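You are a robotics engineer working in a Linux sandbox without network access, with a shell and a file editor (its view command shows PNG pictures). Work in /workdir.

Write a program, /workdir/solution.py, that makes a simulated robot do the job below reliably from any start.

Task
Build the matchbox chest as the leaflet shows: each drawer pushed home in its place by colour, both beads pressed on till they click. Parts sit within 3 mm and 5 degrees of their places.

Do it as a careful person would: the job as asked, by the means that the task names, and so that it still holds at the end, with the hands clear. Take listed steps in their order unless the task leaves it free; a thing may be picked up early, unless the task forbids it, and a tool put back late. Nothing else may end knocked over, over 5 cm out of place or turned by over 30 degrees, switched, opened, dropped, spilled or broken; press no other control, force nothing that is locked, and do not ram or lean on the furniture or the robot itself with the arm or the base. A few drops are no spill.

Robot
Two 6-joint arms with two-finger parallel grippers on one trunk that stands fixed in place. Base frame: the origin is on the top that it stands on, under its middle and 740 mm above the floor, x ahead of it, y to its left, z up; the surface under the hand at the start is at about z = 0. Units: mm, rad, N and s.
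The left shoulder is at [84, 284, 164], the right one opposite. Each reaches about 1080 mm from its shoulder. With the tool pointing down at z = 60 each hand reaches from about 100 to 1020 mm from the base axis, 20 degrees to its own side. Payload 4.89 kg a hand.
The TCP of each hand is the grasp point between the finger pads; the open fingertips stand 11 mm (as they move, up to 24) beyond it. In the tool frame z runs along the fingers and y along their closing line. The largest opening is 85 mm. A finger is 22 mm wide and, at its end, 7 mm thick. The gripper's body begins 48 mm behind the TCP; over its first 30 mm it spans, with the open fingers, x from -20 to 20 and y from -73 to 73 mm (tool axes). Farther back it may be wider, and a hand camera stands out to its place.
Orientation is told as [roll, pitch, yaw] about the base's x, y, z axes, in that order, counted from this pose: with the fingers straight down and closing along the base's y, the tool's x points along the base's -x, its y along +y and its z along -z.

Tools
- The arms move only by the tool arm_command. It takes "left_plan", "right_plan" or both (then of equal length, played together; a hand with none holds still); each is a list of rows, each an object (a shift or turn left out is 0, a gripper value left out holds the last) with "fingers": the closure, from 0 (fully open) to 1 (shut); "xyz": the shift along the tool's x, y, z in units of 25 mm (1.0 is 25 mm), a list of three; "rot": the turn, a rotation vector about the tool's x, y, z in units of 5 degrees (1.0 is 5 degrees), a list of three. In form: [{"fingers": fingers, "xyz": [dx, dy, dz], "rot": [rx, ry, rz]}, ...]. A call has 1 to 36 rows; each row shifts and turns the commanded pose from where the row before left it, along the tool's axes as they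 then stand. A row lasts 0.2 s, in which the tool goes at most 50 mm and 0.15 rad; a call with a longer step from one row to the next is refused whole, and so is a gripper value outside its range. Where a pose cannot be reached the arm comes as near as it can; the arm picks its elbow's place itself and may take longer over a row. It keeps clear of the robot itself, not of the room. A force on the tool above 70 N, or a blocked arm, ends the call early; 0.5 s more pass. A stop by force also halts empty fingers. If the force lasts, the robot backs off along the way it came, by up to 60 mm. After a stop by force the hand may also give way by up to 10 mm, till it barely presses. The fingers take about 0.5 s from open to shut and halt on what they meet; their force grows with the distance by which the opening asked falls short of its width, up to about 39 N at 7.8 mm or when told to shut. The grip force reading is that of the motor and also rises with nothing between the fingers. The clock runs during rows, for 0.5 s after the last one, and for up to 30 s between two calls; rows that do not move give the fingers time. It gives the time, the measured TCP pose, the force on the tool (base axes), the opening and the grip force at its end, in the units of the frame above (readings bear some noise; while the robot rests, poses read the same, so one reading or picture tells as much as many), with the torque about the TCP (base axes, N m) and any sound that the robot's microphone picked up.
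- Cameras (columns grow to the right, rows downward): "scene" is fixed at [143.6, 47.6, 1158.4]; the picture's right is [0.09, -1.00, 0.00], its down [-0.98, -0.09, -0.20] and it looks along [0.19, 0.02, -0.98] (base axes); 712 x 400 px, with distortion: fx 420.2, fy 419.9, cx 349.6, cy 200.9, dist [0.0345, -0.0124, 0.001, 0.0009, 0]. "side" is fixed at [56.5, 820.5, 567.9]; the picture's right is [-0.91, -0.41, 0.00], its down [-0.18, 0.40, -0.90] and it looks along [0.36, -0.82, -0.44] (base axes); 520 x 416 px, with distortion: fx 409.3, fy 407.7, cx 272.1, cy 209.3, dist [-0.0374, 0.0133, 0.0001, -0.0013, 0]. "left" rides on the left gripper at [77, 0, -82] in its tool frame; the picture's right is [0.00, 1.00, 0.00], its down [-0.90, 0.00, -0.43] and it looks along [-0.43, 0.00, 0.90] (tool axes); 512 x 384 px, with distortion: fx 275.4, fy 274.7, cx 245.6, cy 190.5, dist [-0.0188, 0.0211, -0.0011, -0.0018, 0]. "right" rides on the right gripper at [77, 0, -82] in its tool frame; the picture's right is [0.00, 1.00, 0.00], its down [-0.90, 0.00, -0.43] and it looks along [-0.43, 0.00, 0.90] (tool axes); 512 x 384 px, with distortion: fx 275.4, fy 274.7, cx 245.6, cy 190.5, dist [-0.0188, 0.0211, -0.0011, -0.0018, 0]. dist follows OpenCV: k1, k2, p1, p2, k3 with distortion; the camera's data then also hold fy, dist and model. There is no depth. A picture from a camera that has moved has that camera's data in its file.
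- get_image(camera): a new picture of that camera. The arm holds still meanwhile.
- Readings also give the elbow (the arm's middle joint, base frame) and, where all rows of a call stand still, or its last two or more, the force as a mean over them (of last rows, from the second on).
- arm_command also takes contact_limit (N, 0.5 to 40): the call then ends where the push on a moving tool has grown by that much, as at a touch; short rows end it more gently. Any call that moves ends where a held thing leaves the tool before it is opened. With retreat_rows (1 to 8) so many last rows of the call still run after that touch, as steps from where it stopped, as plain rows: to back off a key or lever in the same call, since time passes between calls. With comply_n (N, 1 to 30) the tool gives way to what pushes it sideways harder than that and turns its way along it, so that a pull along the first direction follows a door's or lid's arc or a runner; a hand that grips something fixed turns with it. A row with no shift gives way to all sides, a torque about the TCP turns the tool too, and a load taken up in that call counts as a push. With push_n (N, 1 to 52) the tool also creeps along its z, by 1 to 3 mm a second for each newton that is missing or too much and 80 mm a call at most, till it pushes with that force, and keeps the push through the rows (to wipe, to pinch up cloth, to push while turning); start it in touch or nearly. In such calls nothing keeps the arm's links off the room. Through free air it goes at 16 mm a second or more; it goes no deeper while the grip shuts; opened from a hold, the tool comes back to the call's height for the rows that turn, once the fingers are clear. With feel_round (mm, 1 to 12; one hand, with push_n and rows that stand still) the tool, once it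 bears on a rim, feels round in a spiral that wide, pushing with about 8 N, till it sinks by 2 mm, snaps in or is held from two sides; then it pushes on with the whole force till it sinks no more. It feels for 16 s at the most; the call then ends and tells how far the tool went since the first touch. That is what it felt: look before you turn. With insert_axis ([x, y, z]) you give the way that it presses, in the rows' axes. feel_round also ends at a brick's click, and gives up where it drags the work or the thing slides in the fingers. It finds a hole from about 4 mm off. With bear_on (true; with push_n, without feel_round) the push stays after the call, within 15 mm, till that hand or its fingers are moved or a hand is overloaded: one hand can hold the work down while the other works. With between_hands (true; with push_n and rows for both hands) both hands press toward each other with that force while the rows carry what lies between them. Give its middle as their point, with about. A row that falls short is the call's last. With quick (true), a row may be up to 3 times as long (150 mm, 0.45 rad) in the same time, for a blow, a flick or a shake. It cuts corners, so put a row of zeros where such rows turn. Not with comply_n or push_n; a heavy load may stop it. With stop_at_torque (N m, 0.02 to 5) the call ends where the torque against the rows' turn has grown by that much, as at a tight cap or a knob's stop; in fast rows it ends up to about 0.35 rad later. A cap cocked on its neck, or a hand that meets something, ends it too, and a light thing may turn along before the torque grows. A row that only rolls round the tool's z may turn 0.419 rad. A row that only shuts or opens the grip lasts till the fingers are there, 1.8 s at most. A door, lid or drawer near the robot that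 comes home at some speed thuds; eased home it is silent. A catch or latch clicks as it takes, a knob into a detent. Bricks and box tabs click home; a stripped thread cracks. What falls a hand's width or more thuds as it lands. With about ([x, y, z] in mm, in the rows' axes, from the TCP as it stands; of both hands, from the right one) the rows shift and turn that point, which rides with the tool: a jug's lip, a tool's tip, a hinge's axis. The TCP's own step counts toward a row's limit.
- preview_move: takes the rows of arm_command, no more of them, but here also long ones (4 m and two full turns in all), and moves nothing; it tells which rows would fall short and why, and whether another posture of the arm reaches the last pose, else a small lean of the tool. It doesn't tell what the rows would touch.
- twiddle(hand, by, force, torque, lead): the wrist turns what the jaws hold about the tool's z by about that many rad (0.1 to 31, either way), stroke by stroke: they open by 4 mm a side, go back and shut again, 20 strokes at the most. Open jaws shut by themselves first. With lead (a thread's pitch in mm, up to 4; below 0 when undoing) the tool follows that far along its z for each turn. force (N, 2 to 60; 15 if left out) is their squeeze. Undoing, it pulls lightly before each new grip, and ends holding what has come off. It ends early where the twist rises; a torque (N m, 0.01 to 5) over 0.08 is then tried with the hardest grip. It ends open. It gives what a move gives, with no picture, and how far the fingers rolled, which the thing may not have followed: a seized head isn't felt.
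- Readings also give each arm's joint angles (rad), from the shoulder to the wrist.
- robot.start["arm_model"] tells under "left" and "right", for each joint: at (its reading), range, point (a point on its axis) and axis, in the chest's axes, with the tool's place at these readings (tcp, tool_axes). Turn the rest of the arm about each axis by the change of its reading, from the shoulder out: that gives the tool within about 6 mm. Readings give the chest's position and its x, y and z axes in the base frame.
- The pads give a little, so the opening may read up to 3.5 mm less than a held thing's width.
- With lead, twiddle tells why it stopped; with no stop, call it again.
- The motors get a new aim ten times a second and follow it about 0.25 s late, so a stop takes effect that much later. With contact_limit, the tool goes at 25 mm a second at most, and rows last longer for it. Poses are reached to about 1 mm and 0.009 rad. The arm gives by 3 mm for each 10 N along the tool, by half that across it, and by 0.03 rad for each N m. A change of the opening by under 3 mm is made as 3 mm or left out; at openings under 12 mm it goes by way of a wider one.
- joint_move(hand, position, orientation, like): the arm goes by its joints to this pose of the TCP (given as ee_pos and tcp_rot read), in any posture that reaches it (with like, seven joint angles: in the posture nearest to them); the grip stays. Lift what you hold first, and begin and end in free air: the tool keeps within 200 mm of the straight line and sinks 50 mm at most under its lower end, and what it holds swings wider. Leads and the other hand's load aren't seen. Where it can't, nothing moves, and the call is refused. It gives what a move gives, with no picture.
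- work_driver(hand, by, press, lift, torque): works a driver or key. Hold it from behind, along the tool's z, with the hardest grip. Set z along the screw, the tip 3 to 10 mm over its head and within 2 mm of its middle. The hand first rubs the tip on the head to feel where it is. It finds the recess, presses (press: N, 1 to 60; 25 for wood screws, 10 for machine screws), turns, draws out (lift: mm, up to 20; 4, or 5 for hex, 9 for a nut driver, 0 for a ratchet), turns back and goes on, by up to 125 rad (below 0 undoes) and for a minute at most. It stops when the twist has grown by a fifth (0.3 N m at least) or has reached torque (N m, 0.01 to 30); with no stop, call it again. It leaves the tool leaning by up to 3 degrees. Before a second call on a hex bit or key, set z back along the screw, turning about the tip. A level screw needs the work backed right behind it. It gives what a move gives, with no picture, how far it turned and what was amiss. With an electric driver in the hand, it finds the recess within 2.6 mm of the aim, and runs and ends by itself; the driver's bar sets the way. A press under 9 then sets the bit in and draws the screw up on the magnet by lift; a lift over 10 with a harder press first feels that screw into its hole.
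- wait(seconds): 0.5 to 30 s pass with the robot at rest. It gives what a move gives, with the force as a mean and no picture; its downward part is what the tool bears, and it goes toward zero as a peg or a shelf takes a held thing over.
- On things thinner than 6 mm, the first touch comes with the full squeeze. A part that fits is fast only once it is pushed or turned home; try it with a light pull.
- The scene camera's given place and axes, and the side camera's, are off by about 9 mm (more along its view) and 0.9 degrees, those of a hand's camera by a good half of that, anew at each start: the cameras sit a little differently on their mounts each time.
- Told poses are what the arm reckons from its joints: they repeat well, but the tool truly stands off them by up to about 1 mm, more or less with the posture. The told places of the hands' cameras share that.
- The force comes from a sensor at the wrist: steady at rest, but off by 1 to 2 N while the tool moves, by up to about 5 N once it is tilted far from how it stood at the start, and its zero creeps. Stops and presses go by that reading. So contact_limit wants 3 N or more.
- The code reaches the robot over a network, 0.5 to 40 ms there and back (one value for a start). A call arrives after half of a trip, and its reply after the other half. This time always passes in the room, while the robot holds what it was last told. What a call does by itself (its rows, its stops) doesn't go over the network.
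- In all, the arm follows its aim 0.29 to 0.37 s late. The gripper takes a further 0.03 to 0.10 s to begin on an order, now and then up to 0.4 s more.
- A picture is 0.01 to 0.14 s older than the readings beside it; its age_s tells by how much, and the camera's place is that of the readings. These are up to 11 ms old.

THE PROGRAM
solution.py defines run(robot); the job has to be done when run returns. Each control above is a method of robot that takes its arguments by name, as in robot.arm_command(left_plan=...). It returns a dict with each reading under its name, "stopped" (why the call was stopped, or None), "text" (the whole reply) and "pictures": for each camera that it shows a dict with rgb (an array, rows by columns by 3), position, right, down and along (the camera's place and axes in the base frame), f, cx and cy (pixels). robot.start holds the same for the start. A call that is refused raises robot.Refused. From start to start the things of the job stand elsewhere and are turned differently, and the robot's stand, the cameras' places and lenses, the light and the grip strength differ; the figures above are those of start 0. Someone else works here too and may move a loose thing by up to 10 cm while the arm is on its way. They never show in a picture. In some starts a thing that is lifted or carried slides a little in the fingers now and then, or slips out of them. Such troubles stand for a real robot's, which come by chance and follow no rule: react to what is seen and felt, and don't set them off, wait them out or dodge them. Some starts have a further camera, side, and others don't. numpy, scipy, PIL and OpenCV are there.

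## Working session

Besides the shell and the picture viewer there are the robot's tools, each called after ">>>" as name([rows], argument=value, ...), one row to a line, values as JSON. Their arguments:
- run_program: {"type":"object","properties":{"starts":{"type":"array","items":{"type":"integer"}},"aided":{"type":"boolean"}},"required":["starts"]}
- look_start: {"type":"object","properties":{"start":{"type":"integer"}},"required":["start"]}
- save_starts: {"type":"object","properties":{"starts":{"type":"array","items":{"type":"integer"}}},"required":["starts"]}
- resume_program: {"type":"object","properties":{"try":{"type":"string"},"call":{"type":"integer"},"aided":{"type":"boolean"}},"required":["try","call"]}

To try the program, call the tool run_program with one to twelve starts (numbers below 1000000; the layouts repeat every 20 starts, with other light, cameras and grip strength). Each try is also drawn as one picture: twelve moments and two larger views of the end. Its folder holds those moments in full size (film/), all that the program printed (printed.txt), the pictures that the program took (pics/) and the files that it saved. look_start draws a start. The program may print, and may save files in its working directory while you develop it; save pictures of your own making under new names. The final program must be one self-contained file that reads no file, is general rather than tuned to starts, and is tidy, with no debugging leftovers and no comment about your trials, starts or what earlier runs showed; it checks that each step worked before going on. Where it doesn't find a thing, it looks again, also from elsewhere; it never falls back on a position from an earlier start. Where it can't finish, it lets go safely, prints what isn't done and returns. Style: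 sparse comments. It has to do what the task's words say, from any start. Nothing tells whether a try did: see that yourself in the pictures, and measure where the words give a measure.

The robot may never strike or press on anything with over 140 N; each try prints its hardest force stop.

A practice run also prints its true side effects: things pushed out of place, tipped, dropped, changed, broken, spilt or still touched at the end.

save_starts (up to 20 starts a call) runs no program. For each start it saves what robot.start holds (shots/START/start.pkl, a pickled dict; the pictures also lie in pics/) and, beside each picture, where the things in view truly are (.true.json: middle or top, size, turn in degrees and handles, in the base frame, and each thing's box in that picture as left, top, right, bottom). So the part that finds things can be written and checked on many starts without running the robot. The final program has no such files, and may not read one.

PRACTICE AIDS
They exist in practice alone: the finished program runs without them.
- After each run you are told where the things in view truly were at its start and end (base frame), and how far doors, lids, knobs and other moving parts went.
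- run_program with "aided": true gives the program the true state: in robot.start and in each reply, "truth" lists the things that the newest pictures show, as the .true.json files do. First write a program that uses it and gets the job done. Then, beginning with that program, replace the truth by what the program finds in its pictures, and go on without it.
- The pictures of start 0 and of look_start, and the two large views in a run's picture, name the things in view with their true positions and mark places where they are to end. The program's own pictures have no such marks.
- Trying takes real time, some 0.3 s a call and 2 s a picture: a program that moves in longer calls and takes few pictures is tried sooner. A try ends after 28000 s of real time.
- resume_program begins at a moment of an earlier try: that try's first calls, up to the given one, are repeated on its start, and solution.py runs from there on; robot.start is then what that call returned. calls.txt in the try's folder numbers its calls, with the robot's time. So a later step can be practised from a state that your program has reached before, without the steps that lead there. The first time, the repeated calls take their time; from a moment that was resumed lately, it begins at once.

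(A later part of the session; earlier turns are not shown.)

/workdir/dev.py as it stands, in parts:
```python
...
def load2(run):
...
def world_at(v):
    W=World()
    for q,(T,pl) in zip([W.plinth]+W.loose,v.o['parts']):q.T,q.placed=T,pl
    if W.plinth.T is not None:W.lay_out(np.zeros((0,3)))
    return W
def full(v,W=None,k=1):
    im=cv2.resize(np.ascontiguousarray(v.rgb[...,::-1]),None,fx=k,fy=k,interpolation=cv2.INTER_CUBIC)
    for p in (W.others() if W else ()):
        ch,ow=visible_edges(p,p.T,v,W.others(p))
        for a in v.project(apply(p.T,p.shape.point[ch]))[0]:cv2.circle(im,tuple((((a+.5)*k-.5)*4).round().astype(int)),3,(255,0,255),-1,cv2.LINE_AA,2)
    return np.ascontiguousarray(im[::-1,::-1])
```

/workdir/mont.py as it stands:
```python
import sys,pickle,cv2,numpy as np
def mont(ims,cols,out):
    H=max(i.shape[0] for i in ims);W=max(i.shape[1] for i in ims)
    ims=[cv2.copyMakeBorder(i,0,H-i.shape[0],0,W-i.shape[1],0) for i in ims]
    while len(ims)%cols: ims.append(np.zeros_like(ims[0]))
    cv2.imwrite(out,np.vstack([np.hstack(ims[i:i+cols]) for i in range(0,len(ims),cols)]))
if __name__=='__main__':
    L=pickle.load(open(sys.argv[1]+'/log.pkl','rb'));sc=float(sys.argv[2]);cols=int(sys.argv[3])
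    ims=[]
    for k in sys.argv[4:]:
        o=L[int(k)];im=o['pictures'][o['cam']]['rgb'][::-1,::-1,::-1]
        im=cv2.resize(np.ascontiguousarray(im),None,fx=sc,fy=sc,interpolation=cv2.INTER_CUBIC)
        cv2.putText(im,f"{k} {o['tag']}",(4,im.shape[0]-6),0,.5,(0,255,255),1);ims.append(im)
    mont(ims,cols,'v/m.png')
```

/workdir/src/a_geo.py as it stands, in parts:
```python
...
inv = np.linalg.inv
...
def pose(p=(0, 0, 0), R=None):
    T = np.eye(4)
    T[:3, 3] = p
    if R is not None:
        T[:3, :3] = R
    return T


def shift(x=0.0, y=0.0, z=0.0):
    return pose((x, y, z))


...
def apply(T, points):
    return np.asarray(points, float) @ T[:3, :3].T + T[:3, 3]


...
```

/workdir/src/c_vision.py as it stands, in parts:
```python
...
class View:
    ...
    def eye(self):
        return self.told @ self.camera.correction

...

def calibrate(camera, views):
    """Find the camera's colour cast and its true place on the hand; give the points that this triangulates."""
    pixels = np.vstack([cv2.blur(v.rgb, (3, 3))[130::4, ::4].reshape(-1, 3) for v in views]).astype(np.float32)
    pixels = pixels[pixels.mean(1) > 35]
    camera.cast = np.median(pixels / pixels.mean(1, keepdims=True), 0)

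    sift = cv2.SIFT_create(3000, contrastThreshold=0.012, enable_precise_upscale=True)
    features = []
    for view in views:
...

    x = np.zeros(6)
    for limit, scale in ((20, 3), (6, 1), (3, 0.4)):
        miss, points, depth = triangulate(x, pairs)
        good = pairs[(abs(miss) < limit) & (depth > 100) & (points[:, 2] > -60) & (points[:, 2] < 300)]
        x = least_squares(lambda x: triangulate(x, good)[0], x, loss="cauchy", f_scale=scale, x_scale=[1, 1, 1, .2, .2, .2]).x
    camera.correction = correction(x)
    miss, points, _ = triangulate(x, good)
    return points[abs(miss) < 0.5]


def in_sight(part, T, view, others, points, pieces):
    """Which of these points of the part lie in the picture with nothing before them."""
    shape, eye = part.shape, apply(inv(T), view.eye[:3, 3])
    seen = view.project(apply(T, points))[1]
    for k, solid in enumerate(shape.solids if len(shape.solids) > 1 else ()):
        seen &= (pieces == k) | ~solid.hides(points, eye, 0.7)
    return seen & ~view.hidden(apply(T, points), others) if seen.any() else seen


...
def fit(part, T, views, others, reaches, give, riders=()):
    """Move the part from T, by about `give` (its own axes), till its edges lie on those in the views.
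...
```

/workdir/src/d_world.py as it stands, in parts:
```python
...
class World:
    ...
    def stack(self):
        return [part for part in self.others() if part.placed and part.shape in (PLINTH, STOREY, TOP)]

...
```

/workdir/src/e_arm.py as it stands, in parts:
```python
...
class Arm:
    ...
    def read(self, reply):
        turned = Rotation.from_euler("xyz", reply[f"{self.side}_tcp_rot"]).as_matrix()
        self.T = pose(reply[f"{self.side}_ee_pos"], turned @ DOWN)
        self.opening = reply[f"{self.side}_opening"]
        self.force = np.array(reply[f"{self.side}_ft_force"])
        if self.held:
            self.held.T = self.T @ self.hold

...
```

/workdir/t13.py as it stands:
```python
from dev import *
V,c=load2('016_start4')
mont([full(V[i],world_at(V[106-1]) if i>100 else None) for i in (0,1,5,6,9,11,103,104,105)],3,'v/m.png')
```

```bash
cd /workdir && grep -a "in hand" runs/016_start[24]/dbg.txt | cut -d: -f2 | cut -c1-100; cat > t14.py <<'E'
from dev import *
src=open('src/c_vision.py').read();a=src.index('def calibrate');b=src.index('def in_sight')
f=src[a:b].replace("    return points[abs(miss) < 0.5]","    return pairs,triangulate,x,correction,told")
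exec(f)
np.set_printoptions(linewidth=200,suppress=True)
for run in ['015','016_start1','016_start2','016_start4','016_start6'][int(sys.argv[1])::2]:
  V,c=load2(run)
  for side,vs in (('right',V[:12]),('left',V[12:24])):
    H=[v for v in V if v.side==side and v.o['held'] is not None and v.o['held']<10][:8]
    if not H:continue
    pairs,tri,x0,corr,told=calibrate(c[side],vs)
    m,P,d=tri(x0,pairs);pairs=pairs[(d>100)&(P[:,2]>-60)&(P[:,2]<300)&(abs(m)<5)];told0=told.copy()
    def per(x):
        for i in range(12):told[i]=shift(*told0[i,:3,3])@corr(x[6+6*i:12+6*i]*[1,1,1,.25,.25,.25])@pose(R=told0[i,:3,:3])
        return tri(x[:6],pairs)[0]
    res=[x0]
    for prior in(3,.3):
        x=np.r_[x0,np.zeros(72)];pr=np.r_[np.full(6,1e-3),prior*np.ones(72)]
        for scale in np.geomspace(3,.4,6):
            m=per(x);J=np.stack([(per(x+e)-m)/.01 for e in .01*np.eye(len(x))],1);w=1/(1+(m/scale)**2)**2
            x=x-np.linalg.solve(J.T@(J*w[:,None])+np.diag(pr),J.T@(w*m)+pr*x)
        res.append(x[:6])
    for x in res:
        c[side].correction=corr(x);e=[]
        for v in H:
            W=world_at(v);p=W.loose[v.o['held']];T,s=fit(p,p.T,[v],(),(2,1.5,1),(3,3,3,1,1,1));e.append(apply(inv(v.tool),apply(T,p.shape.middle))[1])
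        print(run,side,x.round(2),np.round(np.mean(e),2),np.round(e,1),flush=True)
E
export OMP_NUM_THREADS=1; python3 t14.py 0 > v/a.txt & python3 t14.py 1; wait; cat v/a.txt
```

```text
[108 131s p31] in hand storey [0.2  2.33 0.21] [-0.53 -0.01 -0.09] 0.67
[151 195s p38] in hand storey [ 0.13 -0.15 -0.41] [-0.14  0.02 -0.04] 0.82
[186 236s p45] in hand storey [-0.08  0.01 -0.13] [ 0.1   0.02 -0.11] 0.87
[224 289s p52] in hand top [ 0.23 -0.24 -0.43] [-0.05  0.   -0.07] 0.78
[287 361s p64] in hand bead [-0.   -0.   -0.94] [-0.  0. -0.] 0.23
[346 446s p76] in hand bead [ 0.   -0.   -0.31] [-0.  0. -0.] 0.21
[400 519s p86] in hand crest [ 0.16 -0.99  2.8 ] [ 0.56  0.   -0.02] 0.74
[456 573s p96] in hand blue drawer [-0.53  0.28 -0.17] [-0.   -0.29 -0.01] 0.56
[510 647s p103] in hand green drawer [0.68 0.27 0.04] [ 0.02 -0.54 -0.04] 0.62
[636 735s p110] in hand red drawer [ 0.17  0.64 -0.42] [-0.01 -0.38 -0.06] 0.54
[671 783s p117] in hand red drawer [0.47 0.32 0.18] [-0.02  0.1  -0.1 ] 0.68
[735 866s p127] in hand blue drawer [-0.02  0.08 -0.53] [ 0.02 -0.21 -0.05] 0.69
[803 955s p137] in hand green drawer [ 0.19  0.4  -0.53] [ 0.04 -0.3  -0.11] 0.63
[115 131s p31] in hand storey [-0.07  1.8  -0.19] [-0.72  0.02 -0.14] 0.74
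[199 246s p45] in hand storey [-0.22 -0.03 -0.71] [-0.03  0.    0.05] 0.8
[234 285s p52] in hand storey [-0.1  -0.01 -0.23] [-0.09  0.    0.16] 0.82
[270 335s p59] in hand top [ 0.02 -0.02 -0.58] [-0.08 -0.    0.04] 0.76
[341 406s p71] in hand bead [-0.    0.   -1.44] [ 0.  0. -0.] 0.15
[406 490s p83] in hand bead [ 0.    0.   -0.17] [ 0. -0. -0.] 0.2
[482 588s p93] in hand crest [-0.02  0.38  0.73] [ 0.33 -0.01 -0.  ] 0.57
[539 649s p103] in hand blue drawer [ 1.53  0.7  -0.02] [ 0.01  2.65 -0.07] 0.54
[680 822s p138] in hand blue drawer [0.69 0.93 0.54] [-0.11 -0.1  -0.15] 0.63
[718 873s p139] in hand blue drawer [-0.24  0.65  1.03] [-0.02 -2.4  -0.08] 0.66
[760 928s p140] in hand blue drawer [-0.53 -0.25  0.28] [-0.08 -0.49 -0.04] 0.62
[804 988s p141] in hand blue drawer [ 0.53 -0.39  0.51] [ 0.01 -2.03 -0.03] 0.52
[839 1034s p148] in hand blue drawer [0.16 0.21 0.08] [ 0.01 -0.02 -0.08] 0.59
[879 1086s p149] in hand blue drawer [ 0.08  0.16 -0.21] [-0.02 -0.11 -0.06] 0.65
[925 1148s p150] in hand blue drawer [ 0.38  0.1  -0.23] [ 0.03 -0.53 -0.06] 0.61
[965 1203s p151] in hand blue drawer [0.08 0.28 0.02] [-0.01 -0.69 -0.03] 0.65
[999 1244s p158] in hand blue drawer [ 0.12  0.19 -0.23] [-0.02  0.08  0.02] 0.73
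[1043 1301s p159] in hand blue drawer [-0.32  0.   -0.39] [-0.01 -0.21  0.02] 0.69
[1083 1353s p160] in hand blue drawer [ 0.09  0.24 -0.18] [ 0.   -0.58 -0.01] 0.58
016_start1 left [ 0.87  2.43 -5.73  0.2   0.07  0.07] 0.59 [0.6]
016_start1 left [ 0.71  2.58 -5.72  0.21  0.09  0.09] 0.45 [0.5]
016_start1 left [ 0.48  2.59 -5.4   0.21  0.12  0.09] 0.3 [0.3]
016_start4 right [ 4.82 -6.73  1.7   0.23  0.06  0.03] 1.09 [0.7 0.9 1.5 1.2 1.1]
016_start4 right [ 3.59 -7.05  2.55  0.15  0.22  0.02] 0.25 [-0.2  0.1  0.7  0.4  0.3]
016_start4 right [ 3.54 -6.76  2.42  0.18  0.23  0.08] 0.17 [-0.3 -0.   0.6  0.3  0.2]
016_start4 left [-8.44  3.16 -3.35  0.63 -0.43  0.06] 0.11 [ 0.1 -0.2 -0.1  0.1  0.3  0.2  0.1  0.3]
016_start4 left [-8.3   3.58 -3.66  0.68 -0.45  0.07] 0.21 [ 0.2 -0.1  0.1  0.2  0.4  0.3  0.2  0.4]
016_start4 left [-8.42  3.82 -3.75  0.68 -0.43  0.1 ] 0.14 [ 0.1 -0.2 -0.   0.1  0.3  0.2  0.2  0.4]
015 right [ 0.19  0.02 -7.21 -0.61 -0.05 -0.03] -0.3 [-0.3 -0.1  0.  -0.7 -0.5]
015 right [ 0.4   0.21 -7.31 -0.58 -0.06 -0.07] -0.1 [-0.1  0.1  0.2 -0.5 -0.3]
015 right [ 0.1   0.42 -7.69 -0.56 -0.01 -0.25] -0.14 [-0.1  0.1  0.2 -0.5 -0.3]
015 left [-2.42 -2.6  -3.27  0.    0.06  0.11] 0.13 [ 0.3 -0.1  0.1  0.1  0.3]
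015 left [-2.3  -2.69 -3.    0.    0.07  0.11] 0.28 [0.4 0.  0.3 0.2 0.4]
015 left [-2.42 -2.8  -2.81  0.    0.11  0.21] 0.19 [ 0.3 -0.   0.2  0.1  0.3]
016_start2 right [-1.55 -0.79 -3.1  -0.36 -0.41 -0.14] 0.35 [0.3 0.3 0.7 0.1 0.4]
016_start2 right [-1.83 -0.47 -3.51 -0.32 -0.37 -0.2 ] 0.18 [ 0.1  0.1  0.5 -0.1  0.3]
016_start2 right [-1.91 -0.44 -4.27 -0.35 -0.38 -0.33] 0.19 [ 0.2  0.1  0.5 -0.   0.3]
016_start2 left [-3.17  0.64 -0.03  0.08  0.33  0.2 ] 0.15 [ 0.2  0.1 -0.1  0.2  0.3]
016_start2 left [-3.15  0.7   0.18  0.1   0.32  0.21] 0.13 [ 0.2  0.1 -0.1  0.2  0.3]
016_start2 left [-3.18  0.69  0.57  0.11  0.32  0.18] 0.11 [ 0.1  0.1 -0.1  0.2  0.3]
016_start6 left [-0.97 -5.77 -8.43 -0.13 -0.23 -0.15] 0.04 [ 0.2 -0.1]
016_start6 left [-0.82 -6.01 -8.17 -0.16 -0.23 -0.11] 0.17 [0.3 0.1]
016_start6 left [-0.88 -6.15 -8.13 -0.18 -0.22 -0.08] 0.13 [0.2 0. ]
```

```bash
cd /workdir && ls && wc -l src/* && cat mk.sh && cat src/a_geo.py src/b_parts.py
```

```text
ba.py
base.py
cal0_left.npy
cal0_right.npy
crop.py
dev.py
explore1.py
explore2.py
explore3.py
explore4.py
explore5.py
explore6.py
geo.py
mk.sh
mont.py
pics
rs.py
runs
shots
show.sh
solution.py
src
start0
stats.py
t1.py
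t10.py
t11.py
t12.py
t13.py
t14.py
t2.py
t3.py
t4.py
t5.py
t6.py
t7.py
t8.py
t9.py
tr.py
v
x
x.sh
  152 src/a_geo.py
  100 src/b_parts.py
  276 src/c_vision.py
  144 src/d_world.py
   58 src/dev_collect.py
  201 src/e_arm.py
   46 src/f_grips.py
  522 src/g_task.py
   57 src/z_dev.py
 1556 total
#!/bin/bash
cd /workdir
if [ "$1" = final ]; then cat src/[a-g]_*.py | grep -v '#DEV' > solution.py; else cat src/[a-g]_*.py src/z_dev.py > solution.py; fi
python3 -c "import solution" && wc -l solution.py
"""Build the matchbox chest: three storeys, top, beads, crest, then the drawers by colour.

Units are mm and degrees. A pose is a 4 x 4 matrix in the base frame. Every part has the axes
that it takes in the finished chest: x to the back, y to the left, z up, origin under its middle.
"""
from collections import namedtuple
from functools import lru_cache
from itertools import combinations, product

import cv2
import numpy as np
from scipy.optimize import least_squares, linprog
from scipy.spatial import ConvexHull
from scipy.spatial.transform import Rotation


# ---------------------------------------------------------------- poses and solids

DOWN = np.diag([-1.0, 1.0, -1.0])
inv = np.linalg.inv
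norm = np.linalg.norm


def pose(p=(0, 0, 0), R=None):
    T = np.eye(4)
    T[:3, 3] = p
    if R is not None:
        T[:3, :3] = R
    return T


def shift(x=0.0, y=0.0, z=0.0):
    return pose((x, y, z))


def turn(axis, angle):
    return pose(R=Rotation.from_euler(axis, angle, degrees=True).as_matrix())


def apply(T, points):
    return np.asarray(points, float) @ T[:3, :3].T + T[:3, 3]


def tool_pose(p, yaw, lean=0.0, roll=0.0):
    """Fingers down, camera on the -x side; lean tips the hand towards its camera."""
    return pose(p, Rotation.from_euler("ZXY", [yaw, roll, -lean], degrees=True).as_matrix() @ DOWN)


def tool_angles(T):
    yaw, roll, lean = Rotation.from_matrix(T[:3, :3] @ DOWN).as_euler("ZXY", degrees=True)
    return np.array([yaw, -lean, roll])


def turn_between(A, B):
    """Rotation vector (rad, in A's axes) that takes A to B."""
    return Rotation.from_matrix(A[:3, :3].T @ B[:3, :3]).as_rotvec()


def gap(A, B):
    return norm(A[:3, 3] - B[:3, 3]), np.degrees(norm(turn_between(A, B)))


def heading(T):
    return np.degrees(np.arctan2(T[1, 0] - T[0, 1], T[0, 0] + T[1, 1]))


def wrap(angle):
    return (angle + 180) % 360 - 180


def along(a, b, step):
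    n = max(1, int(round(norm(b - a) / step)))
    return a + np.outer((np.arange(n) + 0.5) / n, b - a)


class Solid:
    """Convex hull of some points, with its planes and its edges."""

    def __init__(self, points):
        points = np.asarray(points, float)
        hull = ConvexHull(points)
        self.corners = points[hull.vertices]
        self.planes = np.unique(hull.equations.round(6), axis=0)
        self.edges = []
        for i, neighbours in enumerate(hull.neighbors):
            for k, j in enumerate(neighbours):
                first, second = hull.equations[[i, j], :3]
                if i < j and first @ second < 0.9999:
                    self.edges.append((*points[np.delete(hull.simplices[i], k)], first, second))
        self.facets = points[hull.simplices]

    def distance(self, points):
        """Lower bound of the distance, negative inside."""
        return (points @ self.planes[:, :3].T + self.planes[:, 3]).max(-1)

    def hides(self, points, eye, margin):
        depth = points @ self.planes[:, :3].T + self.planes[:, 3] - margin
        rate = (eye - points) @ self.planes[:, :3].T + 1e-9
        enter = np.where(rate < 0, -depth / rate, 0).max(1)
        leave = np.where(rate > 0, -depth / rate, 1).min(1)
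        return enter < leave

    def skin(self, step):
        """Points about step apart all over the surface."""
        points = []
        for a, b, c in self.facets:
            n = int(2 * max(norm(b - a), norm(c - a), norm(c - b)) / step) + 1
            i, j = np.triu_indices(n + 1)
            points.append(a + np.outer(i / n, b - a) + np.outer(1 - j / n, c - a))
        points = np.vstack(points)
        _, first = np.unique(np.floor(points / step), axis=0, return_index=True)
        return np.vstack([self.corners, points[first]])


def box(x, y, z):
    """Each side is a half width or a (from, to) pair."""
    return Solid(list(product(*[(-s, s) if np.isscalar(s) else s for s in (x, y, z)])))


def lathe(profile, y=0.0, n=16):
    angles = np.arange(n) * 2 * np.pi / n
    return Solid([(r * np.cos(a), y + r * np.sin(a), z) for r, z in profile for a in angles])


def tip_length(opening):
    """How far the fingertips stand beyond the TCP."""
    return np.interp(opening, [0, 21, 42, 53, 64, 75, 85], [24.2, 24.3, 22.5, 20.6, 18.1, 14.9, 11.2])


@lru_cache(None)
def finger_solids(opening):
    half, tip = opening / 2, tip_length(opening)
    solids = [Solid([(a * x, b * y, z) for a in (-1, 1) for b in (-1, 1)
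                     for x, y, z in ((15, 16, -48), (20, 24, -60), (20, 24, -101))])]
    for s in (-1, 1):
        outlines = (
            (11, [(half, tip), (half + 7, tip), (half, tip - 38), (half + 7, tip - 38)]),
            (8, [(half + 7, tip - 5), (half + 12, tip - 6), (half + 14, tip - 38), (half + 7, tip - 38)]),
            (14, [(half + 1, tip - 37), (half + 15, tip - 37), (half + 34, tip - 46), (half + 34, tip - 58),
                  (half + 3, tip - 58)]),
            (20, [(half + 1, tip - 43), (half + 15, tip - 40), (half + 18, tip - 50), (5, -66), (5, -90), (30, -90)]),
            (15, [(half + 20, tip - 46), (half + 34, tip - 46), (half / 3 + 58, -92), (30, -92)]),
        )
        solids += [Solid([(x, s * y, z) for x in (-w, w) for y, z in outline]) for w, outline in outlines]
    return solids


@lru_cache(None)
def hand_skin(opening):
    camera = Solid([(x, y, z) for y in (-17, 17) for x, z in ((62, -90), (89, -79), (102, -103), (76, -117), (38, -126))])
    bulk = [camera, box((-55, -28), 20, (-118, -82)), lathe([(39, -101), (39, -190)]), lathe([(55, -190), (55, -300)])]
    return np.vstack([s.skin(5) for s in finger_solids(opening)] + [s.skin(step) for s, step in zip(bulk, (6, 8, 12, 20))])


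# ---------------------------------------------------------------- the kit

BOARD_TOP = 12.0
POST_Y, POST_TOP = 57.5, 112.0
BAY_Y = 25.0
LEAFLET_ROWS = (("blue", "green"), ("red", "blue"), ("green", "red"))  # bottom up, left then right
X, Y, Z = np.eye(3)
RING = np.c_[np.cos(np.arange(12) * np.pi / 6), np.sin(np.arange(12) * np.pi / 6), np.zeros(12)]


def window(centre, normal, across, width, height):
    """A rectangular hole in a face, as its outline and the face's normal."""
    up = np.cross(normal, across)
    return np.array([centre + a * across * width / 2 + b * up * height / 2
                     for a, b in ((-1, -1), (1, -1), (1, 1), (-1, 1))]), normal


def post_holes(height):
    return [window(y * Y + z * Z, n, X, 7.7, 7.7) for y in (-POST_Y, POST_Y) for z, n in ((0, -Z), (height, Z))]


def cues(dark, light, normal, sign=1):
    """Pairs of places that tell one side from another: the first is darker (sign 1) or it is not (-1)."""
    return [(*a, *b, *normal, sign) for a, b in zip(*np.broadcast_arrays(dark, light))]


def lying(axis, tips, spin=180):
    """Ways to lie that have the same footprint."""
    return [turn("z", yaw) @ turn(axis, tip) for tip in tips for yaw in range(0, 360, spin)]


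class Shape:
    """Solids with their colour (None: the part's own), holes in the first one, and the ways to lie, upright first."""

    def __init__(self, pieces, holes=(), cues=(), rests=(), step=4.0):
        self.solids = [solid for solid, _ in pieces]
        self.colours = [colour for _, colour in pieces]
        self.cues = np.reshape(cues, (-1, 10))
        self.rests = rests
        self.skin = np.vstack([solid.skin(step) for solid in self.solids])
        self.corners = np.vstack([solid.corners for solid in self.solids])
        self.middle = (self.solids[0].corners.min(0) + self.solids[0].corners.max(0)) / 2
        self.radius = norm(self.corners - self.middle, axis=1).max()
        rows = []
        for k, solid in enumerate(self.solids):
            for a, b, first, second in solid.edges:
                rows += [(*p, *(b - a) / norm(b - a), *first, *second, *(first + second), k, 0)
                         for p in along(a, b, step)]
        for outline, normal in holes:
            for a, b in zip(outline, np.roll(outline, -1, 0)):
                inward = outline.mean(0) - (a + b) / 2
                trim = (b - a) * (0.12 if norm(b - a) < 10 else 0.04)
                rows += [(*p, *(b - a) / norm(b - a), *normal, *normal, *inward / norm(inward), 0, 1)
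                         for p in along(a + trim, b - trim, min(step, norm(b - a) / 4))]
        rows = np.array(rows)
        self.point, self.tangent, self.first, self.second, self.outward = np.split(rows[:, :15], 5, axis=1)
        self.piece, self.hole = rows[:, 15].astype(int), rows[:, 16] > 0
        self.sharp = (self.first * self.second).sum(1) < 0.3


POST = [(3.1, 12), (3.1, POST_TOP - 3), (2.2, POST_TOP - 0.9), (0.8, POST_TOP)]
PLINTH = Shape([(box(37, 74, (0, 12)), None), (lathe(POST, -POST_Y), "wood"), (lathe(POST, POST_Y), "wood")],
               rests=[lying("x", [0], 360)])

BAYS = np.array([(29, y, 20.5) for y in (-43, -37, -31, -19, -13, -7, 7, 13, 19, 31, 37, 43)])
PILLARS = np.sign(BAYS) * (29, 57, 19)
STOREY = Shape([(box(29, 66, (0, 27)), None)],
               post_holes(27) + [window(-29 * X + y * Y + 13.5 * Z, -X, Y, 47.6, 22.2) for y in (-BAY_Y, BAY_Y)],
               cues(BAYS - 58 * X, PILLARS - 58 * X, -X) + cues(BAYS, PILLARS, X, -1),
               [lying("x", [0]), lying("y", [90, -90], 360)])

SLOT = np.array([(18, y, 9) for y in range(-10, 11, 4)])
TOP = Shape([(box(29.5, 72, (0, 9)), None)], post_holes(9) + [window(18 * X + 9 * Z, Z, X, 5.6, 30.6)],
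            cues(SLOT, SLOT - 8 * X, Z) + cues(SLOT - 36 * X, SLOT - 28 * X, Z, -1), [lying("x", [0])])

GABLE = Solid([(x, s * y, z) for x in (-2.6, 2.6) for s in (-1, 1) for y, z in ((36, 8), (36, 12.5), (9, 40))])
CREST = Shape([(GABLE, None), (box(2.5, 14.5, (0, 8)), None)], rests=[lying("y", [90])], step=2.5)

BEAD = Shape([(lathe([(6.2, 0), (8, 2.2), (8, 11.5), (4, 16)], n=20), None)], [(3.3 * RING[::2], -Z)],
             cues(RING, 4.8 * RING, -Z),
             [lying("y", [0], 360), lying("y", [180], 360), lying("y", [90, 139], 30)], 2.5)

KNOB = Solid([(x, r * c, 10 + r * s) for c, s, _ in RING for x, r in ((-31, 2), (-33, 4.4), (-35.5, 4.4), (-37.3, 1.5))])
DRAWER = Shape([(box((-27, 26.6), 23.2, (0, 20)), None), (KNOB, "yellow")], [window(20 * Z, Z, X, 48.2, 42)],
               cues([(-34, y, 11) for y in (-16, -13, 13, 16)], 1.2 * RING[::3] + (-34, 0, 11), 0 * Z),
               [lying("x", [0], 90), lying("x", [180], 90), lying("x", [90, -90]), lying("y", [90], 360)], 3.0)
KNOB_ALONE = Shape([(KNOB, "yellow")], step=1.5)


class Part:
    def __init__(self, name, shape, colour, T=None):
        self.name, self.shape, self.colour, self.T = name, shape, colour, T
        self.placed, self.seat, self.failures = False, None, 0
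        self.tumbled = shape is BEAD  # it may lie any way up

    @property
    def middle(self):
        return apply(self.T, self.shape.middle)
```

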